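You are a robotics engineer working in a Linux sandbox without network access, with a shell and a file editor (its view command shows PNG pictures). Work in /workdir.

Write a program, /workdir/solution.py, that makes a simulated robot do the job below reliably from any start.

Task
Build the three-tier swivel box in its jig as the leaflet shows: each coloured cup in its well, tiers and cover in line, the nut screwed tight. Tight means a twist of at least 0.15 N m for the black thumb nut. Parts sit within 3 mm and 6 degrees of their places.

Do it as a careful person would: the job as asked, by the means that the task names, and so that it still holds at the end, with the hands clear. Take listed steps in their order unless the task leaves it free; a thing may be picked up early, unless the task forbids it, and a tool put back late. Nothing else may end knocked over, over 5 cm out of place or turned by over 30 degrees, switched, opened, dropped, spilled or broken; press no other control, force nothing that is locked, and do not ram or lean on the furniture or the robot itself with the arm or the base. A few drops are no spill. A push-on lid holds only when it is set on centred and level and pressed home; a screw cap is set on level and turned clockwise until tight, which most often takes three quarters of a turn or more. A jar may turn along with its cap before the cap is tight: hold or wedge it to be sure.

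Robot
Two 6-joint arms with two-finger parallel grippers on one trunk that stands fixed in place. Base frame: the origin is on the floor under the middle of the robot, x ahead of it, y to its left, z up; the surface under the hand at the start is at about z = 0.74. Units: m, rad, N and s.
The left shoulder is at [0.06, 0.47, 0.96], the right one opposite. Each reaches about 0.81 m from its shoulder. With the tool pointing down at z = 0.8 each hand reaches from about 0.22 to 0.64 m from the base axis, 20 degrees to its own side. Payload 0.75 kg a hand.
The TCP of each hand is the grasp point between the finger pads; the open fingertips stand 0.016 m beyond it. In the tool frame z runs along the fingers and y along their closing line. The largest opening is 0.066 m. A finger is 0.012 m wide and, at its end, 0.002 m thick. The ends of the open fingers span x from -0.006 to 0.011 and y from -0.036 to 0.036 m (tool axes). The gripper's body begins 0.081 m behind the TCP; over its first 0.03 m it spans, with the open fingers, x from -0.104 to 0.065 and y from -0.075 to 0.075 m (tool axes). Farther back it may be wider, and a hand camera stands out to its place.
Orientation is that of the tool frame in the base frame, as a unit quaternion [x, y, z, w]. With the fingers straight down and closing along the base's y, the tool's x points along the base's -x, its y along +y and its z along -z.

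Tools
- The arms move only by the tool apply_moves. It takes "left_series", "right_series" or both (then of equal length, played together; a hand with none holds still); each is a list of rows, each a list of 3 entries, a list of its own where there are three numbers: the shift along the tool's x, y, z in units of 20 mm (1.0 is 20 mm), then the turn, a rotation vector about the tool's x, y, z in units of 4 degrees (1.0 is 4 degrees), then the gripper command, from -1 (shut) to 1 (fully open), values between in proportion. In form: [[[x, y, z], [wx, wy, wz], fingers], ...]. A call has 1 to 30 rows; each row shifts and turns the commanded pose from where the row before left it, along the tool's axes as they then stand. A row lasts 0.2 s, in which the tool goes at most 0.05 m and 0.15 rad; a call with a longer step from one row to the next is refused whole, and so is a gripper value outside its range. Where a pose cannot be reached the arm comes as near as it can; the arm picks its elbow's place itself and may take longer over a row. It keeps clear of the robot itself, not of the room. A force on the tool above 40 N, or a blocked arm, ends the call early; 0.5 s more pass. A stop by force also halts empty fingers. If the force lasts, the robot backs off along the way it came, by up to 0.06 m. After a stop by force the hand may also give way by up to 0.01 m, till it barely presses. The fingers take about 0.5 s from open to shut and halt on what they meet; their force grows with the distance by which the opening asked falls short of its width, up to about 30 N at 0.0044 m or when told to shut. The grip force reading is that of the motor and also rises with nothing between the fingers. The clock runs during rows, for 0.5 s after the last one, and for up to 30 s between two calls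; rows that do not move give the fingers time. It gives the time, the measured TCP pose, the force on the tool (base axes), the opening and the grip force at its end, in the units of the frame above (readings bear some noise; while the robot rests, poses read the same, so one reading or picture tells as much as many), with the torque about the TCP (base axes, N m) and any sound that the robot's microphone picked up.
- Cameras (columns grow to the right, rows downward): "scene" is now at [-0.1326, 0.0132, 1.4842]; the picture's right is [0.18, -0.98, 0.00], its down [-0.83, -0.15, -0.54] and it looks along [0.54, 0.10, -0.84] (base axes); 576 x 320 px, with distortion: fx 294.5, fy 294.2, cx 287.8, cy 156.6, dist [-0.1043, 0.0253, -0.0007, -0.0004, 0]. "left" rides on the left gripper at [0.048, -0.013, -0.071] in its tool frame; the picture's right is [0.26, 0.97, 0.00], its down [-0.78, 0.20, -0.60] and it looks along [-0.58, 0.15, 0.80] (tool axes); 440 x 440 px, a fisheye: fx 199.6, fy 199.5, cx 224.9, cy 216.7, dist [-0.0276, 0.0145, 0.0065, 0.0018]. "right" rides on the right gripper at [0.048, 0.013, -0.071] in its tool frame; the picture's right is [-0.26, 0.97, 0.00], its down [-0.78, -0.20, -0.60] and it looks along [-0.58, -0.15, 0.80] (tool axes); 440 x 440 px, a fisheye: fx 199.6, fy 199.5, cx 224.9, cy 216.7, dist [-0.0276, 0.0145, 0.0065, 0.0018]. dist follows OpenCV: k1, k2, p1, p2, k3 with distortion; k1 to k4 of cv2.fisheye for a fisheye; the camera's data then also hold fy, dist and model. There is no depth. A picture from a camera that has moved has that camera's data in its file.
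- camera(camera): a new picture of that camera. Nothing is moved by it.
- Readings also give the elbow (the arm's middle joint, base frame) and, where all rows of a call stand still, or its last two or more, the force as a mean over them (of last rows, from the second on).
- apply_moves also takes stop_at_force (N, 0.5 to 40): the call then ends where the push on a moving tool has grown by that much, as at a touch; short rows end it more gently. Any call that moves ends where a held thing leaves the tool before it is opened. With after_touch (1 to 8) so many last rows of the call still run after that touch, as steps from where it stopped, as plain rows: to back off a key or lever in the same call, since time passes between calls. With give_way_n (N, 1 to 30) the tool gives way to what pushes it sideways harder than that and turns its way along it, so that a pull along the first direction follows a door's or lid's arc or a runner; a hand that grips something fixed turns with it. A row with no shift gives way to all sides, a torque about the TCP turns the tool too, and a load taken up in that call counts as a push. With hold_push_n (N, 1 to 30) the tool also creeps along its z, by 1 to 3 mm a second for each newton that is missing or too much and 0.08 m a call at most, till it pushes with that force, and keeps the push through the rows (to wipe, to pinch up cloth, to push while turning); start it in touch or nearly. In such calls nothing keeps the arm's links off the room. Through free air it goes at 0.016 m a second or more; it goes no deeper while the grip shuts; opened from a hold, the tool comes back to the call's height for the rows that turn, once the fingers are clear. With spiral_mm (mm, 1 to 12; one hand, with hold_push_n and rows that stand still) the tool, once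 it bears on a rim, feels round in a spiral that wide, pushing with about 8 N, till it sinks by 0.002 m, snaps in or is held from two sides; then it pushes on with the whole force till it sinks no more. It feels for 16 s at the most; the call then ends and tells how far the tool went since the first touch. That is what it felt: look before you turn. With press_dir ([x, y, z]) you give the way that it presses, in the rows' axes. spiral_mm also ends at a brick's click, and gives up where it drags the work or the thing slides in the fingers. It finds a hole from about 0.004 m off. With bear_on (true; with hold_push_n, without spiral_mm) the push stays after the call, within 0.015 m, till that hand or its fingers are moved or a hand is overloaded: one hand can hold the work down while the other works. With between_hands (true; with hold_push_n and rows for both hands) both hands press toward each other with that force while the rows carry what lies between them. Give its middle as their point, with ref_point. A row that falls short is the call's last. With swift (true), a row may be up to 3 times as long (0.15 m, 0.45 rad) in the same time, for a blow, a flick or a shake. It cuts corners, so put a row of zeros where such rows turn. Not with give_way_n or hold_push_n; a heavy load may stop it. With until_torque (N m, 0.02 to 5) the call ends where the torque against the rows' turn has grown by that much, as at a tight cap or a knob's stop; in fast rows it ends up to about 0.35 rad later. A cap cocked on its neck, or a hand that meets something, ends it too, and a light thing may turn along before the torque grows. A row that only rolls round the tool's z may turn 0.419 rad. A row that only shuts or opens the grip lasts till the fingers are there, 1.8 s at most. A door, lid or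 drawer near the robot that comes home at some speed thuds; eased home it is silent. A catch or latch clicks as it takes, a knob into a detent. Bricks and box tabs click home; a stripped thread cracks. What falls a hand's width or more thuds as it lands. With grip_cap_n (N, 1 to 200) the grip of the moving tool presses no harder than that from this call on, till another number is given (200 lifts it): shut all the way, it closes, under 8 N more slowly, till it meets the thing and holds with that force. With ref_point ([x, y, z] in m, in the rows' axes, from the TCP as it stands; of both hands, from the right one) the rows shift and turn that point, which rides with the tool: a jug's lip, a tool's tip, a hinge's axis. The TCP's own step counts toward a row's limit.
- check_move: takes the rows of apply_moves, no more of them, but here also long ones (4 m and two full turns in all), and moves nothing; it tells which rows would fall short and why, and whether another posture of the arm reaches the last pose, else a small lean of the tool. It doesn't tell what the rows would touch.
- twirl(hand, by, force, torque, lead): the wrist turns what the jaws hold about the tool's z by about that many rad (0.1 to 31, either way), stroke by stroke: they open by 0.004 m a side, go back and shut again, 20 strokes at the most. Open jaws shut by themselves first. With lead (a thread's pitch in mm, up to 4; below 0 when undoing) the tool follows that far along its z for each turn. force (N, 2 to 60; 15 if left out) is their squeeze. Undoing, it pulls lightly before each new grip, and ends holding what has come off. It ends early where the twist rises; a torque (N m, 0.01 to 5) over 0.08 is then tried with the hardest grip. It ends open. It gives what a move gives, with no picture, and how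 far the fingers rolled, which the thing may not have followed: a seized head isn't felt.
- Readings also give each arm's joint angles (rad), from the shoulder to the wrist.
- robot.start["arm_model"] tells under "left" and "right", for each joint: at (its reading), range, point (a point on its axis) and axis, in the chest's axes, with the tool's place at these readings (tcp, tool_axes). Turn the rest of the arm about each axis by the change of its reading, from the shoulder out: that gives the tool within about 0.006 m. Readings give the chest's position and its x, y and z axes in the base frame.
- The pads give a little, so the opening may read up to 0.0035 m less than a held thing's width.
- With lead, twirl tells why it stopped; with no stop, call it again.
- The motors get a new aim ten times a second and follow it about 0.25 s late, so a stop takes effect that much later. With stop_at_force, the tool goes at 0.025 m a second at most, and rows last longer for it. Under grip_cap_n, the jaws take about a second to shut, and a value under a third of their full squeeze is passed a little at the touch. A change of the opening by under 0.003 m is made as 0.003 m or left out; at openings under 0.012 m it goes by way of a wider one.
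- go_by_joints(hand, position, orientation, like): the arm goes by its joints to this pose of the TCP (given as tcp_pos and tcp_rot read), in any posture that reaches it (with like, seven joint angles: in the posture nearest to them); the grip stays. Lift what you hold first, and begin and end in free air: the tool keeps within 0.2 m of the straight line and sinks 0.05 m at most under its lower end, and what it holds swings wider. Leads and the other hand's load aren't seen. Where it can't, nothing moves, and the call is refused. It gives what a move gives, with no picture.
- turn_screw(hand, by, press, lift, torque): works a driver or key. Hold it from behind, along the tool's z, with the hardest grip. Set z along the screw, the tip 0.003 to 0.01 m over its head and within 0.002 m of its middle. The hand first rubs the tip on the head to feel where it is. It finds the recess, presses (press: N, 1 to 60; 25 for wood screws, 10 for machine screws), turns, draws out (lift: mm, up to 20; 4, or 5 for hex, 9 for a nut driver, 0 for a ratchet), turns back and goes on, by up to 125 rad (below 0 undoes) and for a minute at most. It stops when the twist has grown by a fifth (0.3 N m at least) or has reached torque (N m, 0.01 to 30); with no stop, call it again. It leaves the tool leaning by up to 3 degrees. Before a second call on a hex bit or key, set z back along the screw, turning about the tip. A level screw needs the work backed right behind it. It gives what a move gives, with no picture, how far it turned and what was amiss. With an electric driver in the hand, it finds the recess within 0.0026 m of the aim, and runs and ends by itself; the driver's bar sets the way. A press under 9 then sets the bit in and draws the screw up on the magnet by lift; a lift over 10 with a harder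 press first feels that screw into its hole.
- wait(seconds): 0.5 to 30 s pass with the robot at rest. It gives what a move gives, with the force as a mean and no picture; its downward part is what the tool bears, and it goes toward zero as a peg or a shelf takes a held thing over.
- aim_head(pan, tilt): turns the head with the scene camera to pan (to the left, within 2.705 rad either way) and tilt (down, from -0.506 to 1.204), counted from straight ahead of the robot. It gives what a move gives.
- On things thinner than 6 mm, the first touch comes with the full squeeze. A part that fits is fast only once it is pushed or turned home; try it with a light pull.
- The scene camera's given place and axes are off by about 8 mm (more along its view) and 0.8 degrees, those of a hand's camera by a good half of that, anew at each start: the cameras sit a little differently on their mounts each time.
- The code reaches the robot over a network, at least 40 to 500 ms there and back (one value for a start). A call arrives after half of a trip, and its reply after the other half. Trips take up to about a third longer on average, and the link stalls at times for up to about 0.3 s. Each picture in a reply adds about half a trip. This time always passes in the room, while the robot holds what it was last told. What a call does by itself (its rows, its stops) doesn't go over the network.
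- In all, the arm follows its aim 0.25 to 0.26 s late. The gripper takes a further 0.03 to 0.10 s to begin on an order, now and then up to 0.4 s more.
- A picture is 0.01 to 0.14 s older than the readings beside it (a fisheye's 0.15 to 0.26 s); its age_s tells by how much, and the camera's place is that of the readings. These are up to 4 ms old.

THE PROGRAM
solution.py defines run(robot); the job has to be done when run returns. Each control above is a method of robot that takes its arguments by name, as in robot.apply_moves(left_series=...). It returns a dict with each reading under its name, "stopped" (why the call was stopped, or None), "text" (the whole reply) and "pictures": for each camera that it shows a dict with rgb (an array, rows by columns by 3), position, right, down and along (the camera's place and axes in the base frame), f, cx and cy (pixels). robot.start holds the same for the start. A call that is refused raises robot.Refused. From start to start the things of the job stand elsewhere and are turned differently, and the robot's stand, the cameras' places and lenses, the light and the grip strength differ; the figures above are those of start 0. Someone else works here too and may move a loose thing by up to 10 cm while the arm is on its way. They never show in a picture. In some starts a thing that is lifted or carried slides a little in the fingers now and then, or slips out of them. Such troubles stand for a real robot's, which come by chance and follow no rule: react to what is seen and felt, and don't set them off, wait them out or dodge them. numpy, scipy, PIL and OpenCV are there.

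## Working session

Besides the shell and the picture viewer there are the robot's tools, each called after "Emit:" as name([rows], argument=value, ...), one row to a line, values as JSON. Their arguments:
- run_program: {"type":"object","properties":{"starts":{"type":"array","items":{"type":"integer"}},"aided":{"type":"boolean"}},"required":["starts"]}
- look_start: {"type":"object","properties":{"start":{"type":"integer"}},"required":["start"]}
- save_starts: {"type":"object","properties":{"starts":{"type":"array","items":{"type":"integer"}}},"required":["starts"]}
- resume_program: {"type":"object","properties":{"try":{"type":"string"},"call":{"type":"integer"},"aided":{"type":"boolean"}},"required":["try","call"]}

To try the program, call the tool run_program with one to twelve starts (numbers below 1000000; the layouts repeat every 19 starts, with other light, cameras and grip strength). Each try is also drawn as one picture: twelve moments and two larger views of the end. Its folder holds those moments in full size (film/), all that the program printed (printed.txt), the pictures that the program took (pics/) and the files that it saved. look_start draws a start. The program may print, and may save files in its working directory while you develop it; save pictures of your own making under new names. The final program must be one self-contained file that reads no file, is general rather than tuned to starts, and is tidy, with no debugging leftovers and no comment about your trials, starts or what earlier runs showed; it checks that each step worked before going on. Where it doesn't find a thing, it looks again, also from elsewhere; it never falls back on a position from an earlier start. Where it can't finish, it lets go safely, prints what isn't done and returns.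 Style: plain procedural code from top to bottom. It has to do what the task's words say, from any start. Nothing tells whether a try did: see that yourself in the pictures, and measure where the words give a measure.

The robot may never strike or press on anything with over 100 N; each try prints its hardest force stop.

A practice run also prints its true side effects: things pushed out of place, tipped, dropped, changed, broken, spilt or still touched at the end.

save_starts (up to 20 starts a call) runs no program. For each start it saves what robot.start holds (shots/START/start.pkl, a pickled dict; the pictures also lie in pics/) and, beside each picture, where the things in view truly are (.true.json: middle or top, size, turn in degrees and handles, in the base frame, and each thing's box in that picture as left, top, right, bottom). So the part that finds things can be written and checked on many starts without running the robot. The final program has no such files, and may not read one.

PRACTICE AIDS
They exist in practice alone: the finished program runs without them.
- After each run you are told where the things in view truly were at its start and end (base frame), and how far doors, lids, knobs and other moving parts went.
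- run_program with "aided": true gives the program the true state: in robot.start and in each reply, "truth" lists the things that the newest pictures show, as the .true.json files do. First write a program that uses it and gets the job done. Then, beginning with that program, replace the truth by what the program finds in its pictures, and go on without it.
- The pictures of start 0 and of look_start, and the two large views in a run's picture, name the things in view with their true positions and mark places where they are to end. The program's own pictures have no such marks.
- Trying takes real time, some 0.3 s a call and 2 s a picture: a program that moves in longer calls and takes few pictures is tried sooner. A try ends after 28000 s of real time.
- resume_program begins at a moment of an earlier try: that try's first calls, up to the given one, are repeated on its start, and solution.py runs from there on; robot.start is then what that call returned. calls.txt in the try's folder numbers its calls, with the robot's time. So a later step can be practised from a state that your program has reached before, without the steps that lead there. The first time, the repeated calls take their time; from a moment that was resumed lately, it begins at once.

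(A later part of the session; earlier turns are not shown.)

```bash
cd /workdir && cat src/p9d_task.py && cat src/p7_plan.py
```

```text
# ---------------------------------------------------------------- the job

STEPS = [("red cup", FAR_WELL_X, 0), ("yellow cup", NEAR_WELL_X, 0), ("pale tier", 0, 0),
         ("green cup", FAR_WELL_X, 1), ("orange cup", NEAR_WELL_X, 1), ("dark tier", 0, 1),
         ("blue cup", FAR_WELL_X, 2), ("purple cup", NEAR_WELL_X, 2), ("cover", 0, 2),
         ("collar", POST_X, 3), ("nut", POST_X, 4)]
NOWHERE = shift(2, 0, TABLE)


def set_aside(job, name):
    """Move a loose part to a free spot; False if there is no way to."""
    for _ in range(3):
        part = find(job, name)
        leg = plan_aside(job, part)
        if leg is None:
            break
        note("leg", name=name, leg=leg)  # dbg
        arm = use(job, leg["hand"])
        if pick(job, arm, part, leg) and put_down(job, arm, leg["to"]):
            return True
    return False


def make_room(job, name, moved):
    """Set aside the nearest loose neighbour of a part that hasn't been moved for it yet, or else drag the part out."""
    distances = {other: cdist(*[at(job["parts"][which]["pose"], part_cloud(job["parts"][which]["kind"]))
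                                for which in (name, other)]).min()
                 for other, part in job["parts"].items() if part["pose"] is not None and not part["placed"]}
    for other in sorted(distances, key=distances.get):
        if other != name and other not in moved and distances[other] < 0.1:
            moved.add(other)
            if set_aside(job, other):
                return
    if not drag_out(job, find(job, name)):
        raise RuntimeError(f"the {name} is out of reach")


def fetch_out(job, name, level):
    """Get a part away from the jig if the box would wall it in at this level."""
    for _ in range(3):
        if not hemmed_in(job, job["parts"][name], level) or set_aside(job, name) or not drag_out(job, find(job, name)):
            return
        find(job, name)


def goal_of(job, kind, x, level):
    """Where a part is let go, and how far above that the hand has to start."""
    if kind == "cup":
        return in_well(job, x, level), 0.022
    height = POST_TOP - NUT_LEAD if kind == "nut" else LEVELS[level]
    return on_post(job, kind, height, CLEAR_OF_STOP), (POST_TOP - height + 20) * MM


def install(job, name, x, level):
    """Fetch one part and put it in its place, starting over whenever it gets lost."""
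    moved = set()
    for _ in range(12):
        part = find(job, name)
        leg = plan(job, part, *goal_of(job, part["kind"], x, level))
        if leg is None:
            snapshot("noplan", job)  # dbg
            make_room(job, name, moved)
            continue
        note("leg", name=name, leg=leg)  # dbg
        snapshot("leg", job)  # dbg
        arm = use(job, leg["hand"])
        if not pick(job, arm, part, leg):
            continue
        if not leg["final"]:
            put_down(job, arm, leg["to"])
        elif part["kind"] == "cup":
            part["placed"] = put_in_well(job, arm, name, leg, x, level)
        else:
            part["placed"] = put_on_post(job, arm, leg)
        if part["placed"]:
            return
    raise RuntimeError(f"the {name} was lost too often")


def build(job):
    """Put all parts in, in their order; what the growing box would wall in is fetched out beforehand."""
    for index, (name, x, level) in enumerate(STEPS):
        for later, _, _ in STEPS[index + 1:] if name in SLABS else []:
            fetch_out(job, later, level + 1)
        install(job, name, x, level)


def fasten(job):
    """Run the nut nearly down, bring the tiers in line while they still swivel, and tighten it."""
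    snapshot("fasten", job)  # dbg
    run_down(job)
    for _ in range(3):
        square_up(job)
        if not out_of_line(job):
            break
    snapshot("tighten", job)  # dbg
    job["twists"] = []
    if screw(job, FREE_TURNS + 4) > LEVELS[4] + 3.5 or not is_tight(job):
        raise RuntimeError("the nut is not felt and seen to be tight")
    job["tight"] = True
    askew = out_of_line(job)
    if askew:
        raise RuntimeError("not seen in line: " + ", ".join(askew))


def let_go(job, arm):
    """Set down what the hand still holds, open it and take it clear."""
    try:
        if arm["held"]:
            put_down(job, arm, arm["held"]["pose"])
        if not arm["parked"]:
            open_up(arm, FULL_OPENING)
            park(job, arm)
    except (RuntimeError, job["robot"].Refused) as trouble:
        print(f"The {arm['hand']} hand is not clear: {trouble}.")


def run(robot):
    job = {"robot": robot, "arms": {hand: new_arm(robot, hand) for hand in SIDE}, "jig": NOWHERE,
           "table": np.zeros(MAP_SIZE, bool), "ground": np.full(MAP_SIZE, TABLE, np.float32), "parts": {},
           "turns": 0.0, "twists": [], "tight": False}
    for name, _, _ in STEPS:
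        job["parts"][name] = {"kind": name.split()[-1], "pose": None, "placed": False, "put back": 0, "blocked": 0,
                              "near": np.array([0.45, 0, TABLE])}
    try:
        for hand, arm in job["arms"].items():
            fit_mount(arm, robot.start["pictures"][hand])
            park(job, arm)
        survey(job)
        snapshot("surveyed", job)  # dbg
        say("missing %s" % [name for name, part in job["parts"].items() if part["pose"] is None])  # dbg
        build(job)
        fasten(job)
        print("The box is built and the nut is tight.")
    except Exception as trouble:
        snapshot("trouble", job)  # dbg
        print(traceback.format_exc()[-700:])  # dbg
        left = [f"putting in the {name}" for name, part in job["parts"].items() if not part["placed"]]
        left.append("lining up the tiers" if job["tight"] else "tightening the nut")
        print(f"Stopped: {trouble}. Not done: {', '.join(left)}.")
    for arm in job["arms"].values():
        let_go(job, arm)
# ---------------------------------------------------------------- planning

# Margins round the hand, sideways and below it, and what it costs to have no more than that.
MARGINS = ((12, 6, 0), (7, 6, 0.5), (4, 4, 2), (2, 2, 7))
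PAD = np.array([2.8, 0, 13]) * MM
FINGERTIP = np.array([(-2, 0, 16), (7.9, 0, 16)]) * MM
TIPS_ABOVE_FOOT = {"cup": 7.5, "tier": 8.0, "cover": 3.0, "collar": 1.5, "nut": 6.0}


def cloud(sections, step):
    """Points that fill a body given by rectangular sections (z, x from, x to, y from, y to)."""
    sections, points = np.array(sections, float), []
    spaced = lambda low, high: np.linspace(low, high, int(np.ceil((high - low) / step)) + 1)
    for z in spaced(sections[0, 0], sections[-1, 0]):
        x0, x1, y0, y1 = [np.interp(z, sections[:, 0], column) for column in sections.T[1:]]
        points += [(x, y, z) for x in spaced(x0, x1) for y in spaced(y0, y1)]
    return np.array(points) * MM


FINGER_CLOUD = cloud([(-80, -25, 23, 5, 30), (-45, -25, 23, 6, 28), (-32, -20, 18, 5, 24), (16, -2.5, 8.5, 0, 2.5)], 7)
BODY_CLOUD = np.vstack([cloud([(back, *sides), (front, *sides)], 10) for back, front, sides in (
    (-111, -81, (-32, 24, -75, 75)), (-80, -70, (-25, 23, -40, 40)), (-120, -100, (-108, -32, -26, 26)),
    (-190, -120, (-24, 24, -24, 24)), (-100, -69, (24, 66, -24, 24)))])


def hand_cloud(opening):
    finger = FINGER_CLOUD + [0, opening / 2, 0]
    return np.vstack([finger, finger * [1, -1, 1], BODY_CLOUD])


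def part_cloud(kind):
    low, high = SHAPES[kind]["body"].min(0) / MM, SHAPES[kind]["body"].max(0) / MM
    return cloud([(z, low[0], high[0], low[1], high[1]) for z in (0, high[2])], 8)


def robot_heights(x, y):
    """The robot's own deck and arm bases, which overhang the near edge of the table."""
    return np.where((x < 0.175) & (np.abs(np.abs(y) - 0.47) < 0.12), 0.94, np.where(x < 0.185, 0.862, 0))


def ground_heights(job):
    """Heights of what is no part of the job. Whatever isn't seen to be table counts as tall, the leaflet as a slope."""
    x, y = MAP_POINTS[..., 0], MAP_POINTS[..., 1]
    behind = x > job["jig"][0, 3] + 0.08
    bare = cv2.morphologyEx(np.uint8(job["table"]), cv2.MORPH_OPEN, disc(6 * MM))
    unknown = cv2.fillConvexPoly(np.uint8(behind), cv2.convexHull(cv2.findNonZero(bare)), 1) & (1 - bare)
    for part in job["parts"].values():
        if part["pose"] is not None:
            cv2.polylines(unknown, [footprint(at(part["pose"], SHAPES[part["kind"]]["body"]))], True, 0, 10)
    unknown = cv2.morphologyEx(unknown, cv2.MORPH_OPEN, disc(12 * MM))
    depth = cv2.distanceTransform(unknown, cv2.DIST_L2, 3) * CELL
    heights = TABLE + unknown * np.where(behind, np.minimum(0.02 + 2.6 * depth, 0.3), np.minimum(4 * depth, 0.11))
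    return np.float32(np.maximum(heights, robot_heights(x + 0.01, y)))


def height_maps(job, without=None, level=0):
    """Heights of everything on the table, with the box up to a level at least, grown sideways by each margin."""
    bodies = [at(job["jig"], corners(box)) for box in (BOARD, (*BOTTOM_TIER[:5], LEVELS[level]), STOP, POST)]
    bodies += [at(part["pose"], SHAPES[part["kind"]]["body"]) for part in job["parts"].values()
               if part is not without and part["pose"] is not None]
    heights = np.full(MAP_SIZE, TABLE, np.float32)
    for body in sorted(bodies, key=lambda body: body[:, 2].max()):
        cv2.fillConvexPoly(heights, footprint(body), float(body[:, 2].max()))
    heights = np.maximum(heights, job["ground"])
    return [cv2.dilate(heights, disc(margin * MM)) for margin, _, _ in MARGINS]


def lift_needed(heights, points):
    return (heights[tuple(cells(points).T)] - points[:, 2]).max()


def open_for(kind):
    return min(FULL_OPENING, SHAPES[kind]["width"] + 16 * MM)


def grasp_pose(kind, tilt, along=0, heading=0, roll=0, higher=0):
    """The tool's pose in a part's frame, with the lowest corner of the fingertips at its set height."""
    height = TIPS_ABOVE_FOOT[kind] + higher + 3 * np.cos(tilt * DEG) + 5 * abs(np.sin(tilt * DEG))
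    height += 0.4 * SHAPES[kind]["width"] / MM * abs(np.sin(roll * DEG))
    return (shift(along * MM, 0, height * MM) @ turn(2, heading * DEG) @ turn(0, roll * DEG) @ pointing(0, tilt * DEG)
            @ frame(-PAD))


def ways_to_hold(kind, purpose):
    """The ways to hold a part: "final" ones to put it in, "plain" and "awkward" ones just to shift it.

    What slides down the post is held at its hole, or it would jam.
    """
    slab, final, awkward = not SHAPES[kind]["round"], purpose == "final", purpose == "awkward"
    tilts = range(-24, 50, 6) if not slab else range(-48, 55, 6) if final else range(-30 if awkward else -15, 50, 15)
    alongs = [0] if not slab else [POST_X - 1] if final else [-45, -25, 0, 25, 45] if awkward else [-25, 0, 25]
    rolls = [0] if not awkward else [-6, 0, 6] if slab else [-12, 0, 12]
    fair = 30 if slab else 19 if final and kind != "cup" else 25
    ways = []
    for hand, tilt, along, heading, roll, higher in product(SIDE, tilts, alongs, [0, 180] if slab else [0], rolls,
                                                            [0, 7] if awkward and kind == "tier" else [0]):
        cost = (tilt / fair) ** 2 + abs(along) / 100 + 1.5 * awkward + 1.5 * bool(roll) + higher / 10
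        cost += slab * (0.5 * (tilt < 0) + 1.5 * (final and not heading))
        ways.append({"cost": cost, "hand": hand, "grasp": grasp_pose(kind, tilt, along, heading, roll, higher),
                     "opening": open_for(kind) - 7 * MM * awkward, "final": final})
    return ways


def pose_cost(arm, maps, pose, points, rise):
    """What it costs to have the tool at this pose and to go straight up from it; infinite if it can't."""
    room = joint_room(arm, pose)
    if room > 0.025:
        room = min(room, joint_room(arm, shift(z=rise) @ pose))
    if room <= 0.025:
        return np.inf
    q = joints_for(arm, pose)
    x, y, z = at(forward(arm["hand"], q)[0], points).T
    if (robot_heights(x - 0.004, y) > z).any():
        return np.inf
    points = at(pose, points)
    slack = 0.3 * (points[:, 2] - points[:, 2].min())
    for heights, (_, below, cost) in zip(maps, MARGINS):
        if lift_needed(heights, points - np.outer(slack.clip(0, below * MM), (0, 0, 1))) <= 0:
            return cost + 8 * max(0, 0.2 - room) + 10 * max(0, 1.1 - q[2]) ** 2 + 0.15 * abs(q[5])
    return np.inf


def cheapest(options):
    return min(options, key=lambda option: option[0], default=(np.inf, None))


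def yaws_of(kind, pose, step=10):
    """A round part may be thought of as turned any way."""
    return [pose @ turn(2, yaw) for yaw in (np.arange(0, 360, step) * DEG if SHAPES[kind]["round"] else [0])]


def reaching(job, maps, ways, end, poses, care=1, rise=0.05, closer=0):
    """Those of the ways that can also hold the part at one of these poses, which becomes their end; cheapest first."""
    longer = []
    for way in ways:
        arm, points = job["arms"][way["hand"]], hand_cloud(way["opening"] - closer)
        cost, pose = cheapest((pose_cost(arm, maps, pose @ way["grasp"], points, rise), pose) for pose in poses)
        if np.isfinite(cost):
            longer.append({**way, "cost": way["cost"] + care * cost, end: pose})
    return sorted(longer, key=lambda way: way["cost"])


def least(ways):
    return ways[0]["cost"] if ways else np.inf


def picking(job, maps, ways, part):
    """The ways that pick the part up where it lies; each time the hand was blocked there, it keeps a wider margin."""
    maps = maps[:max(1, len(maps) - part["blocked"])]
    return reaching(job, maps, ways, "from", yaws_of(part["kind"], part["pose"], 5))


def ways_out(job, maps, part):
    """The best ways to pick a part up only to set it down elsewhere."""
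    ways = picking(job, maps, ways_to_hold(part["kind"], "plain"), part)
    if least(ways) > 3:
        ways += picking(job, maps, ways_to_hold(part["kind"], "awkward"), part)
    return sorted(ways, key=lambda way: way["cost"])[:30]


def resting_places(job, maps, kind):
    """Clear places on the table where both hands reach well; each is a list of poses that come to the same."""
    radius, points = np.linalg.norm(SHAPES[kind]["body"][:, :2], axis=1).max(), part_cloud(kind)
    clear = cv2.distanceTransform(np.uint8((maps[-1] < TABLE + MM) & job["table"]), cv2.DIST_L2, 3) * CELL
    x, y = MAP_POINTS[..., 0], MAP_POINTS[..., 1]
    far = np.hypot(x - 0.06, np.abs(y) + 0.47) - 1.5 * np.minimum(clear - radius, 0.04) + 3 * (0.31 - x).clip(0)
    far[clear < min(radius + 0.02, 0.045)] = np.inf
    for _ in range(10):
        if np.isfinite(far.min()):
            cell = np.unravel_index(far.argmin(), MAP_SIZE)
            far[np.hypot(x - x[cell], y - y[cell]) < 0.06] = np.inf
            poses = [upright(*MAP_POINTS[cell], yaw) for yaw in np.arange(0, 360, 30) * DEG]
            roomy = [pose for pose in poses if lift_needed(maps[0], at(pose, points)) < MM
                     and job["table"][tuple(cells(at(pose, points)).T)].all()]
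            yield from [roomy] if SHAPES[kind]["round"] else [[pose] for pose in roomy]


def plan(job, part, goal, rise):
    """The next carry for a part: straight to its goal, or first to a spot from which that works better."""
    kind, maps = part["kind"], height_maps(job, part)
    finals = reaching(job, maps, ways_to_hold(kind, "final"), "to", yaws_of(kind, goal),
                      care=1 if kind == "cup" else 2, rise=rise, closer=8 * MM)
    legs = picking(job, maps, finals, part)
    cost = least(legs)
    if cost > 4 + least(finals):
        outs = ways_out(job, maps, part)
        for poses in resting_places(job, maps, kind):
            onward = 3 + least(reaching(job, maps, finals, "from", poses))
            firsts = reaching(job, maps, outs, "to", poses) if onward < cost - 0.3 else []
            if onward + 0.5 * least(firsts) < cost:
                cost, legs = onward + 0.5 * least(firsts), firsts
    return legs[0] if legs else None


def plan_aside(job, part):
    """The carry that brings a part to a spot where it is in easy reach even beside the finished box, or None."""
    outs, later = ways_out(job, height_maps(job, part), part), height_maps(job, part, 3)
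    legs = min((reaching(job, later, outs, "to", poses, 2) for poses in resting_places(job, later, part["kind"])),
               key=least, default=[])
    return legs[0] if legs else None


def plan_drag(job, part):
    """The hand, its pose with one open fingertip on a part, and the shift that draws the part into reach; or None."""
    kind, maps, later = part["kind"], height_maps(job, part), height_maps(job, part, 3)
    top, points = at(part["pose"], (0, 0, SHAPES[kind]["height"])), hand_cloud(FULL_OPENING)
    tips = np.vstack([FINGERTIP + (0, side * (FULL_OPENING / 2 + MM), 0) for side in (-1, 1)])
    touches, drags = [], []
    for hand, heading, roll, tilt in product(SIDE, range(0, 360, 10), range(-56, 57, 8), range(-48, 49, 8)):
        rotation = (turn(2, heading * DEG) @ turn(0, roll * DEG) @ pointing(0, tilt * DEG))[:3, :3]
        touch = frame(top - min(tips @ rotation.T, key=lambda tip: tip[2]), rotation)
        touches.append((pose_cost(job["arms"][hand], maps, touch, points, 0.03), hand, touch))
    touches = sorted(touches, key=lambda touch: touch[0])[:20]
    for heading, length in product(np.arange(0, 360, 20) * DEG, (0.05, 0.09)):
        path = [shift(step * np.cos(heading), step * np.sin(heading)) for step in np.linspace(0, length, 7)[1:]]
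        swept = np.vstack([at(step @ part["pose"], part_cloud(kind)) for step in path])
        if lift_needed(maps[-1], swept) > MM or job["table"][tuple(cells(swept).T)].mean() < 0.85:
            continue
        onward = reaching(job, later, ways_to_hold(kind, "plain"), "from", yaws_of(kind, path[-1] @ part["pose"]))
        for cost, hand, touch in touches:
            cost += max(pose_cost(job["arms"][hand], maps, step @ touch, points, 0.03) for step in path)
            drags.append((cost + least(onward) + 10 * length, (hand, touch, path[-1])))
    cost, drag = cheapest(drags)
    return drag if np.isfinite(cost) else None


def hemmed_in(job, part, level):
    """Whether a part gets much harder to pick up once the box has grown to this level."""
    if part["pose"] is None or apart(part["pose"], job["jig"]) > 0.25:
        return False
    now, later = [least(picking(job, height_maps(job, part, height), ways_to_hold(part["kind"], "plain"), part))
                  for height in (0, level)]
    return later > min(now + 3, 9)


def raised(heights, points, path):
    """The path, lifted smoothly so that the points, which ride with the tool, clear everything."""
    levels = np.array([pose[2, 3] + max(0, lift_needed(heights, at(pose, points)) + 0.014) for pose in path])
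    steps = np.abs(np.subtract.outer(np.arange(len(path)), np.arange(len(path))))
    levels = (levels - 0.006 * np.maximum(steps - 2, 0)).max(1)
    return [shift(z=level - pose[2, 3]) @ pose for level, pose in zip(levels, path)]


def bent(arm, pose, most):
    """The pose, turned further down where the wrist would otherwise be straight, which the arm can't follow."""
    q = joints_for(arm, pose)
    lack = 0.45 - 0.5 * (q[4] * np.sin(q[3])) ** 2 - q[4] * np.cos(q[3])
    pivot = frame(pose[:3, 3]) @ turn(2, q[0] * SIDE[arm["hand"]])
    return pivot @ turn(1, np.clip(lack, 0, most)) @ inv(pivot) @ pose


def route(job, arm, goal, step):
    """Poses that rise, go over at the least height that clears everything, and come straight down to the goal."""
    heights, start, part = height_maps(job, arm["held"])[0], tool(arm), arm["held"]
    points = hand_cloud(arm["opening"])
    if part:
        points = np.vstack([points, at(part["in hand"], part_cloud(part["kind"]))])
    path = raised(heights, points, [start] + between(arm, start, shift(z=0.006) @ goal, 0.01, 0.06))
    path = [bent(arm, pose, 0.06 * min(index, len(path) - 1 - index)) for index, pose in enumerate(path)]
    path = raised(heights, points, path)
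    marks = [start] + path[:-1:2] + [path[-1], goal]
    return [pose for a, b in zip(marks, marks[1:]) if np.abs(a - b).max() > MM
            for pose in between(arm, a, b, step, 0.13)]


def parking_pose(arm):
    return shift(0.25, -0.42 * SIDE[arm["hand"]], 1.05) @ pointing(0, 0)


def travel(job, arm, goal, step=0.025):
    """Go to a pose by a clear route. If the arm ends far off, it starts afresh from its parking pose."""
    arm["parked"] = False
    for _ in range(2):
        stopped = follow(arm, route(job, arm, goal, step), rest=2)
        if stopped or np.linalg.norm(miss(arm, goal)) < 0.04:
            return stopped
        say("ASTRAY")  # dbg
        go_by_joints(arm, joints_for(arm, parking_pose(arm)))
    raise RuntimeError(f"the {arm['hand']} arm does not get where it should")
```

```bash
cd /workdir && cat src/p8_look.py && cat harness.py && cat dv.py && ls runs/053_start3006 runs/053_start3006/* | head -80
```

```text
# ---------------------------------------------------------------- looking

def blocks_for(job, arm, picture, without=None):
    """What may hide things in this picture: the hand, the jig and the parts, but for one of them."""
    camera = inv(picture["pose"])
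    blocks = picture["blocks"] + [(camera @ job["jig"], planes) for planes in JIG["solids"] if without is not JIG]
    for part in job["parts"].values():
        if part is not without and part["pose"] is not None:
            pose = picture["tool"] @ part["in hand"] if part is arm["held"] else part["pose"]
            blocks.append((camera @ pose, SHAPES[part["kind"]]["hull"]))
    return blocks


def fit_jig(job, arm, picture, doubt, draws=500):
    """The jig's fit to a picture, or None if that doesn't show enough of it."""
    doubt = doubt_at(picture, job["jig"]) + doubt
    fit = search(picture, JIG, inv(picture["pose"]) @ job["jig"], doubt, blocks_for(job, arm, picture, JIG), draws, 4)
    return fit if fit and fit["score"] > 0.6 and len(fit["points"]) > 50 else None


def sight_jig(job, arm, picture, draws=500):
    """Calibrate the arm further if the picture shows the jig."""
    fit = fit_jig(job, arm, picture, spread(0.4, 0.1), draws)
    if fit:
        calibrate(arm, job["jig"], picture, fit)
    return fit is not None


def sight_held(arm, picture):
    """Measure how the held part sits in the fingers; it may have slid down or swung about the pads."""
    part, seat = arm["held"], inv(picture["pose"]) @ picture["tool"]
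    pads, fits = inv(part["as gripped"]) @ frame(PAD), []
    swing = 1.5 if SHAPES[part["kind"]]["round"] else 9
    firm = spread((0.8, 0.4, 0.8), (0.6, 1, 0.6), pads)
    for doubt in (firm, firm + spread((0.8, 0, 0.8), (0, swing, 0), pads) + spread((0, 0, 5), 0)):
        fits.append(search(picture, SHAPES[part["kind"]], seat @ part["as gripped"], doubt, picture["blocks"]))
    if None in fits or max(fit["score"] for fit in fits) < 0.55:
        return False
    change = gap(fits[0]["pose"], fits[1]["pose"])
    rise = (inv(fits[0]["pose"]) @ fits[1]["pose"] @ pads - pads)[2, 3]
    slid = (evidence(fits[1]) > evidence(fits[0]) + 0.06 * fits[0]["size"] and (rise < 0 or swing > 2)
            and (np.linalg.norm(change[:3]) > 1.2 * MM or np.linalg.norm(change[3:]) > DEG))
    part["in hand"] = inv(seat) @ fits[int(slid)]["pose"]
    slid and say("SLID%s%s" % (f1(gap(part["as gripped"], part["in hand"])[:3]), f1(gap(part["as gripped"], part["in hand"])[3:], 57.3)))  # dbg
    if slid:
        part["as gripped"] = part["in hand"]
    return True


def notice(job, arm, picture):
    """Take note of the bare table in a picture; gives the sights of loose parts in it."""
    camera = inv(picture["pose"])
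    blocks = picture["blocks"] + [(camera @ job["jig"], planes - [0, 0, 0, 2 * MM]) for planes in JIG["solids"]]
    blocks += [(camera @ part["pose"], SHAPES[part["kind"]]["hull"]) for part in job["parts"].values()
               if part["placed"] and part["kind"] != "cup"]
    view, shown = top_view(picture, 0, blocks)
    job["table"] |= shown & (cv2.blur(unlike_table(view, arm["table colour"]), (3, 3)) < 0.1)
    return spot_parts(picture, arm["table colour"], blocks)


def is_taken(job, name, pose):
    """Whether a part of another name is known to lie at this place."""
    return any((np.abs((inv(part["pose"]) @ pose)[:2, 3]) < SHAPES[part["kind"]]["body"][:, :2].max(0)).all()
               for other, part in job["parts"].items() if other != name and part["pose"] is not None)


def take_stock(job, sights):
    """Put each loose part down for the place where it was seen most and best, and never two for one place."""
    support = [worth + sum(1 + other[1] for other in sights if other[0] == name and apart(other[2], pose) < 0.012)
               for name, worth, pose in sights]
    settled = {name for name, part in job["parts"].items() if part["placed"]}
    for name, worth, pose in [sights[index] for index in np.argsort(support)[::-1]]:
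        part = job["parts"][name]
        if name not in settled and not is_taken(job, name, pose):
            settled.add(name)
            if part["pose"] is None or worth > min(part["worth"], 0.5):
                part.update(pose=pose, worth=worth)
                cv2.fillConvexPoly(job["table"].view(np.uint8), footprint(at(pose, SHAPES[part["kind"]]["body"])), 1)
    job["ground"] = ground_heights(job)


def view_pose(arm, target, distance, swivel, tilt):
    """A pose within reach from which the hand camera has the target in sight, or None."""
    bearing = np.arctan2(*(target - shoulder(arm["hand"]))[1::-1])
    for more in np.arange(0, 50, 5) * DEG:
        pose = frame(target) @ turn(2, bearing) @ turn(1, -more) @ pointing(swivel, tilt)
        pose = pose @ turn(1, -8 * DEG) @ shift(z=-distance) @ turn(1, 8 * DEG) @ frame(-arm["mount"][:3, 3])
        if joint_room(arm, pose) > 0.08 and joints_for(arm, pose)[2] > 0.7 and pose[2, 3] > TABLE + 0.135:
            return pose
    return None


def park(job, arm):
    travel(job, arm, parking_pose(arm), 0.04)
    arm["parked"] = True


def use(job, hand):
    """Get the other hand out of the way."""
    for other in job["arms"].values():
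        if other["hand"] != hand and not other["parked"]:
            park(job, other)
    return job["arms"][hand]


def look_at(job, hand, target, distance, swivel, tilt):
    """Take a picture of a place from above; None if the hand can't get there."""
    arm = job["arms"][hand]
    pose = view_pose(arm, np.array(target), distance, swivel, tilt)
    if pose is None or lift_needed(height_maps(job)[0], at(pose, hand_cloud(FULL_OPENING))) > -0.01:
        return None
    use(job, hand)
    if arm["grip"] < 1:
        set_fingers(arm, FULL_OPENING)
    travel(job, arm, pose, 0.035)
    return take_picture(arm)


def calibrate_arm(job, hand):
    """Look at the jig from several sides; gives the pictures, or nothing if the jig isn't borne out."""
    arm, pictures = job["arms"][hand], []
    for distance, swivel, tilt in ((0.28, 0, 0), (0.22, 70, 0), (0.2, 0, 35), (0.22, -70, 0), (0.25, 35, 20),
                                   (0.25, -35, 20), (0.3, 0, 20)):
        picture = look_at(job, hand, at(job["jig"], (0, 0, 0.03)), distance, swivel * DEG * SIDE[hand], tilt * DEG)
        if picture:
            fit_mount(arm, picture)
            if sight_jig(job, arm, picture, 20000):
                pictures.append(picture)
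        if len(pictures) == 4:
            return pictures
    return []


def sweep(job, hand, swivel):
    """Pictures of this hand's half of the table."""
    for x, y in ((-0.13, 0.1), (0.09, 0.1), (0.09, 0.3), (-0.13, 0.3)):
        target = job["jig"][:3, 3] + (x, -y * SIDE[hand], 0)
        bearing = np.arctan2(*(target - shoulder(hand))[1::-1])
        picture = look_at(job, hand, target, 0.27, swivel * SIDE[hand] - bearing, 15 * DEG * (x > 0))
        if picture:
            sight_jig(job, job["arms"][hand], picture)
            yield picture


def map_table(job):
    """Calibrate both arms on the jig and take stock of the table; False if the jig isn't where it is thought to be."""
    pictures, sights = {}, []
    for arm in job["arms"].values():
        arm.update(errors=np.zeros(15), sightings=[], doubt=arm["prior"])
    for hand in job["arms"]:
        pictures[hand] = calibrate_arm(job, hand)
        if not pictures[hand]:
            return False
        pictures[hand] += list(sweep(job, hand, 0))
    for hand, arm in job["arms"].items():
        for picture in pictures[hand]:
            place_picture(arm, picture)
        arm["table colour"] = table_colour(pictures[hand])
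        while pictures[hand]:
            sights += notice(job, arm, pictures[hand].pop())
    cv2.fillConvexPoly(job["table"].view(np.uint8), footprint(at(job["jig"], corners(BOARD))), 1)
    take_stock(job, sights)
    return True


def survey(job):
    """Look for the jig with the head camera until the hand cameras bear it out."""
    robot = job["robot"]
    for pan, tilt in ((0, 0.9), (0.15, 1.0), (-0.15, 0.8)):
        robot.aim_head(pan=pan, tilt=tilt)
        robot.wait(seconds=0.5)
        scene = dict(robot.camera(camera="scene")["pictures"]["scene"])
        scene["pose"] = given_pose(scene)
        for _, pose in spot_jigs(scene)[:2]:
            job["jig"] = pose
            if map_table(job):
                return
        for arm in job["arms"].values():
            park(job, arm)
    raise RuntimeError("the jig is nowhere to be seen")


def searching(job, near):
    """Hands and their pictures: round about a place first, then all over the table."""
    hands = sorted(job["arms"], key=lambda hand: np.linalg.norm(near - shoulder(hand)))
    for swivel in (0, 70 * DEG, -70 * DEG):
        picture = look_at(job, hands[0], (near[0], near[1], TABLE), 0.24, swivel, 0)
        if picture:
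            yield hands[0], picture
    for swivel, hand in product((0, 50 * DEG, -40 * DEG), hands):
        yield from ((hand, picture) for picture in sweep(job, hand, swivel))


def find(job, name):
    """The part, looked for first if it isn't known where it is."""
    part = job["parts"][name]
    if part["pose"] is not None:
        return part
    for hand, picture in searching(job, part["near"]):
        sights = notice(job, job["arms"][hand], picture)
        if any(seen == name and not is_taken(job, name, pose) for seen, _, pose in sights):
            take_stock(job, sights)
        if part["pose"] is not None:
            return part
    raise RuntimeError(f"the {name} is nowhere to be seen")




# ---- development harness
import pickle, traceback, time, copy
LOG = []
STATE = {}


def _light(x):
    if isinstance(x, dict):
        return {k: _light(v) for k, v in x.items() if k not in ("rgb", "features", "edge maps", "robot", "blocks", "views", "sightings", "maps", "heights", "text")}
    if isinstance(x, (list, tuple)):
        return type(x)(_light(v) for v in x)
    return x.copy() if isinstance(x, np.ndarray) else x


class Proxy:
    def __init__(s, robot):
        s._r = robot; s.start = robot.start; s.Refused = robot.Refused; s.n = getattr(s, "n", 0); s.last = robot.start; s.truth = robot.start.get("truth")

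    def __getattr__(s, name):
        f = getattr(s._r, name)
        def call(**kw):
            r = f(**kw); s.n += 1
            for p in (r.get("pictures") or {}).values():
                p["call"] = s.n
            if "t" in r: s.last = r
            if r.get("truth"): s.truth = r["truth"]
            LOG.append(dict(kind="call", n=s.n, name=name, args=kw, reply=_light(r), text=r["text"][:r["text"].find("truth")] if "truth" in r["text"] else r["text"]))
            extra = [l for l in r["text"].split("\n") if l.split(":")[0] not in r and "joints allow" not in l and l != "taken" and "mean force" not in l and not l.startswith("truth")]
            if r["stopped"] or extra: print("!!", s.n, str(r["stopped"])[:70], str([l for l in extra if not l.startswith("stopped")])[:90])
            return r
        return call


def note(kind, **kw):
    LOG.append(dict(_light(kw), kind=kind, n=STATE["robot"].n))


f1 = lambda v, k=1000: str(np.round(np.asarray(v) * k, 1).tolist()).replace(" ", "")


def say(what):
    note("say", what=what)


def snapshot(tag, thing):
    def strip(x):
        if isinstance(x, dict):
            return {k: (None if k == "robot" else strip(v)) for k, v in x.items() if k not in ("rgb", "features", "edge maps")}
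        return x
    LOG.append(dict(kind="snap", tag=tag, n=STATE["robot"].n, data=pickle.dumps(strip(thing))))


def things(robot):
    t = robot.truth
    return t["things"] if isinstance(t, dict) else t


def _spy(name):
    inner = globals()[name]
    def spy(picture, shape, guess, *a, **k):
        STATE["depth"] = STATE.get("depth", 0) + 1
        fit = inner(picture, shape, guess, *a, **k)
        STATE["depth"] -= 1
        if STATE["depth"] == 0:
            what = "jig" if shape is JIG else next((n for n, s in SHAPES.items() if s is shape), "other")
            note("fit", call=picture.get("call"), what=what, guess=guess, fit=fit, cam=picture.get("pose"), tool=picture.get("tool"))
        return fit
    globals()[name] = spy


_spy("refine"); _spy("search")
_run = run


def run(robot):
    LOG.append(dict(kind="first", reply=_light(robot.start))); STATE["robot"] = Proxy(robot); STATE["robot"].n = globals().get("RESUME_AT", 0)
    try:
        _run(STATE["robot"])
    except Exception:
        print(traceback.format_exc()[-900:])
    finally:
        print("calls", STATE["robot"].n, "t", STATE["robot"].last["t"], "cpu", round(time.process_time()), "MB", __import__("resource").getrusage(0).ru_maxrss // 1024)
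        pickle.dump(LOG, open("log.pkl", "wb"))
import pickle, json, glob, os, sys
from core import *
import core
core.note=core.say=core.snapshot=lambda *a,**k:None
core.f1=lambda v,k=1000: np.round(np.asarray(v)*k,1).tolist()
np.set_printoptions(precision=4, suppress=True, linewidth=170)
def read_pose(reply,hand): return frame(reply[hand+'_tcp_pos'],Rotation.from_quat(reply[hand+'_tcp_rot']).as_matrix())
def rundir(run): return sorted(glob.glob(f'/workdir/runs/{run}*'))[0] if not os.path.isdir(f'/workdir/runs/{run}') else f'/workdir/runs/{run}'
import functools
@functools.lru_cache(8)
def log(run): return pickle.load(open(rundir(run)+'/log.pkl','rb'))
def pic(run,call):
    c=cams(log(run)); f=sorted(glob.glob(rundir(run)+'/pics/*.png'),key=lambda f:int(os.path.basename(f).split('_')[0]))[c.index(call)-len(c)]; p=json.load(open(f[:-4]+'.json')); p['rgb']=cv2.imread(f)[:,:,::-1].copy(); p['call']=call; p['name']=f.split('_')[-1][:-4]; return p
def save(im,name='a'): cv2.imwrite(f'/workdir/v/{name}.png',np.ascontiguousarray(im[:,:,::-1]) if im.ndim==3 else im)
def grid(ims,n,labels=None,name='a'):
    ims=[np.ascontiguousarray(i).copy() for i in ims]
    for k,i in enumerate(ims): cv2.putText(i,str(k if labels is None else labels[k]),(3,14),0,0.45,(255,255,0),1,cv2.LINE_AA)
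    while len(ims)%n: ims.append(ims[0]*0)
    save(np.vstack([np.hstack(ims[i:i+n]) for i in range(0,len(ims),n)]),name)
def show(p,fits=(),s=1,crop=None,centre=None):
    im=cv2.resize(p['rgb'],None,fx=s,fy=s,interpolation=cv2.INTER_CUBIC); allv=[]
    for f in fits:
        if f is None: continue
        uv=project(p,at(f['pose'],f['points'])); allv.append(uv)
        for q,w in zip(uv,f['weights']): cv2.circle(im,tuple(np.round(((q+.5)*s-.5)*16).astype(int)),10,(0,255,0) if w>0.5 else (255,0,255),-1,cv2.LINE_AA,4)
    if crop:
        if centre is None: uv=np.vstack(allv) if allv else np.array([[225,217]]); centre=(uv.min(0)+uv.max(0))/2
        im=cv2.getRectSubPix(im,(crop,crop),(float(round(centre[0]*s)),float(round(centre[1]*s))))
    return np.ascontiguousarray(im[::-1,::-1]) if p['model']=='fisheye' else im
def fits(L,call): return [e['fit'] for e in L if e['kind']=='fit' and e['call']==call]
def cams(L): return [e['n'] for e in L if e['kind']=='call' and e['name']=='camera']
def view(run,calls,n=3,s=1,crop=None,over=True,centre=None):
    L=log(run); grid([show(pic(run,c),fits(L,c) if over else [],s,crop,centre) for c in calls],n,calls)
def snap(run,tag): return pickle.loads([e for e in log(run) if e['kind']=='snap' and e['tag']==tag][-1]['data'])
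def flat(p,x0,x1,y0,y1,res,z=0.745):
    X,Y=np.meshgrid(np.arange(x1,x0,-res),np.arange(y1,y0,-res),indexing='ij'); P=at(inv(p['pose']),np.dstack([X,Y,0*X+z])); uv=project(p,P).astype(np.float32)
    return cv2.remap(p['rgb'],uv,None,cv2.INTER_LINEAR)*(in_view(p,uv)&(P[...,2]>0))[...,None].astype(np.uint8)
def survey(run):
    L=log(run); return [dict(pic(run,e['picture']['call']),**e['picture']) for e in L if e['kind']=='survey']
def trace(run,a,b,hand=None):
    for e in log(run):
        if e['kind']=='call' and a<=e['n']<=b:
            r=e['reply']
            if 't' not in r: print(e['n'],e['name']); continue
            h=hand or next((k[:-7] for k in e['args'] if k.endswith('_series')),e['args'].get('hand','right')); rows=e['args'].get(h+'_series',[])
            q=np.delete(r[h+'_joint angles'],2); T=read_pose(r,h); w=at(T,(0,0,-WRIST_TO_TCP))-shoulder(h)
            print(e['n'],e['name'][:5],h[0],len(rows),'t%.1f'%r['t'],(T[:3,3]*1000).round(1).tolist(),'q',q.round(2).tolist(),'span %.3f'%np.linalg.norm(w),'F',np.round(r[h+'_wrist_force']).astype(int).tolist(),'M',r[h+'_ft_torque'],'w',r[h+'_gripper_width'],'STOP' if r['stopped'] else '')
def lags(run,hand,a=0,b=9999,start=None):
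    """replay commanded poses; returns list of (n, q_cmd, q_read)"""
    s=int(run.split('start')[1].split('_')[0]); out=[]; c=None
    for e in log(run):
        if e['kind']=='first': c=read_pose(e['reply'],hand)
    if c is None: c=read_pose(pickle.load(open(f'/workdir/shots/{s}/start.pkl','rb')),hand)
    for e in log(run):
        if e['kind']!='call' or 't' not in e['reply']: continue
        rows=e['args'].get(hand+'_series',[])
        for r in rows: c=c@nudge(np.r_[np.array(r[0])*.02,np.array(r[1])*4*DEG])
        arm={'hand':hand}; note_readings(arm,e['reply'])
        if e['reply']['stopped'] and rows: c=read_pose(e['reply'],hand)
        if rows and a<=e['n']<=b: out.append((e['n'],inverse(hand,c),arm['q'],len(rows)))
    return out
f1=lambda v,k=1000: np.round(np.asarray(v)*k,1).tolist()
def story(run,a=0,b=9999,kinds=None):
    o=''
    for e in log(run):
        if not a<=e.get('n',0)<=b or (kinds and e['kind'] not in kinds): continue
        k=e['kind']
        if k=='leg': g=e['leg']; o+='\n%d %s %s %s t%.0f c%.1f:'%(e['n'],e['name'],g['hand'][0],'' if g['final'] else 'STAGE',-np.arcsin((g['to']@g['grasp'])[2,0])/DEG,g['cost'])
        elif k=='part': o+=' p%.2f/%.1f,%.1f'%(e['score'],np.hypot(*e['moved'][:2])*1000,e['moved'][2]*1000)
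        elif k=='grasp': o+=' G%s'%f1(e['miss'])
        elif k=='lined': o+=' L@%d%s'%(e['n'],f1(e['miss']))
        elif k=='dip': o+=' dip%.1f%s'%(e['sunk']*1000,f1(e['miss'][:2]))
        elif k=='down': o+=' D%s'%f1(e['miss'])
        elif k=='say': o+=' '+e['what']
    print(o.replace(', ',','))
def truth_at(run,n,name=None):
    t=None
    for e in log(run):
        if e['kind']=='call' and e['n']<=n and e['reply'].get('truth'): t=e['reply']['truth']
    t=t['things'] if isinstance(t,dict) else t
    return [(x['name'][-9:],x['centre'],x['yaw'],x['tilt']) for x in t if name is None or name in x['name']]
def text(run,n): return [e['text'] for e in log(run) if e['kind']=='call' and e['n']==n][0]
def incs(run,hand,a,b):
    Z=lags(run,hand)
    for p,c in zip(Z,Z[1:]):
        if a<=c[0]<=b: print(c[0],c[3],'cmd',np.round((c[1]-p[1])*1000).astype(int),'got',np.round((c[2]-p[2])*1000).astype(int),'lag',np.round((c[2]-c[1]-sag(hand,c[2]))*1000).astype(int),'d',f1(forward(hand,c[2])[0][:3,3]-forward(hand,p[2])[0][:3,3]))
def hand_blocks(e,opening):
    seat=inv(e['cam'])@e['tool']
    return [(seat,PALM_SOLID)]+[(seat@shift(y=side*opening/2),pl) for side in(-1,1) for pl in FINGER_SOLIDS[side]]
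def cases(runs,what,near=0.16):
    """(picture, fit entry, blocks, held) for close sightings of a kind"""
    out=[]
    for run in runs:
        L=log(run); last=None; done=set()
        for e in L:
            if e['kind']=='call' and 't' in e['reply']: last=e['reply']
            if e['kind']=='fit' and e['what']==what and e['fit'] and e['fit']['score']>0.55 and e['call'] not in done and np.linalg.norm(e['fit']['pose'][:3,3])<near:
                done.add(e['call']); p=pic(run,e['call']); p['pose']=e['cam']; p['tool']=e['tool']; h=p['name']
                out.append((p,e,hand_blocks(e,last[h+'_gripper_width']),last[h+'_grip_force']>10))
    return out
TN={'tier':'tier','cover':'cover','collar':'collar','nut':'nut','cup':'cup'}
def true_near(run,n,pos,kind):
    t=None
    for e in log(run):
        if e['kind']=='call' and e['n']==n: t=e['reply'].get('truth')
    if not t: return None
    t=t['things'] if isinstance(t,dict) else t
    t=[x for x in t if kind in x['name'] and 'bottom' not in x['name']]
    return min(t,key=lambda x:np.linalg.norm(np.array(x['centre'])-pos),default=None)
def w2t(run):
    """world (program) -> true base frame"""
    jig=snap(run,'surveyed')['jig']; t=[x for x in truth_at(run,cams(log(run))[1],'bottom')][0]
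    return upright(*t[1][:2],TABLE,t[2]*DEG)@inv(jig)
runs/053_start3006/calls.txt
runs/053_start3006/film.png
runs/053_start3006/printed.txt
runs/053_start3006/solution.py

runs/053_start3006:
calls.txt
film
film.png
pics
printed.txt
solution.py

runs/053_start3006/film:
00_0s.png
01_20s.png
02_51s.png
03_76s.png
04_119s.png
05_150s.png
06_204s.png
07_261s.png
08_328s.png
09_411s.png
10_522s.png
11_643s.png

runs/053_start3006/pics:
000_left.json
000_left.png
000_right.json
000_right.png
000_scene.json
000_scene.png
007_scene.json
007_scene.png
010_right.json
010_right.png
012_right.json
012_right.png
015_right.json
015_right.png
018_right.json
018_right.png
020_right.json
020_right.png
023_right.json
023_right.png
025_right.json
025_right.png
028_right.json
028_right.png
033_left.json
033_left.png
035_left.json
035_left.png
038_left.json
038_left.png
041_left.json
041_left.png
043_left.json
043_left.png
046_left.json
046_left.png
048_left.json
048_left.png
051_left.json
051_left.png
055_left.json
055_left.png
058_left.json
058_left.png
060_left.json
060_left.png
064_left.json
064_left.png
066_left.json
066_left.png
069_left.json
069_left.png
```

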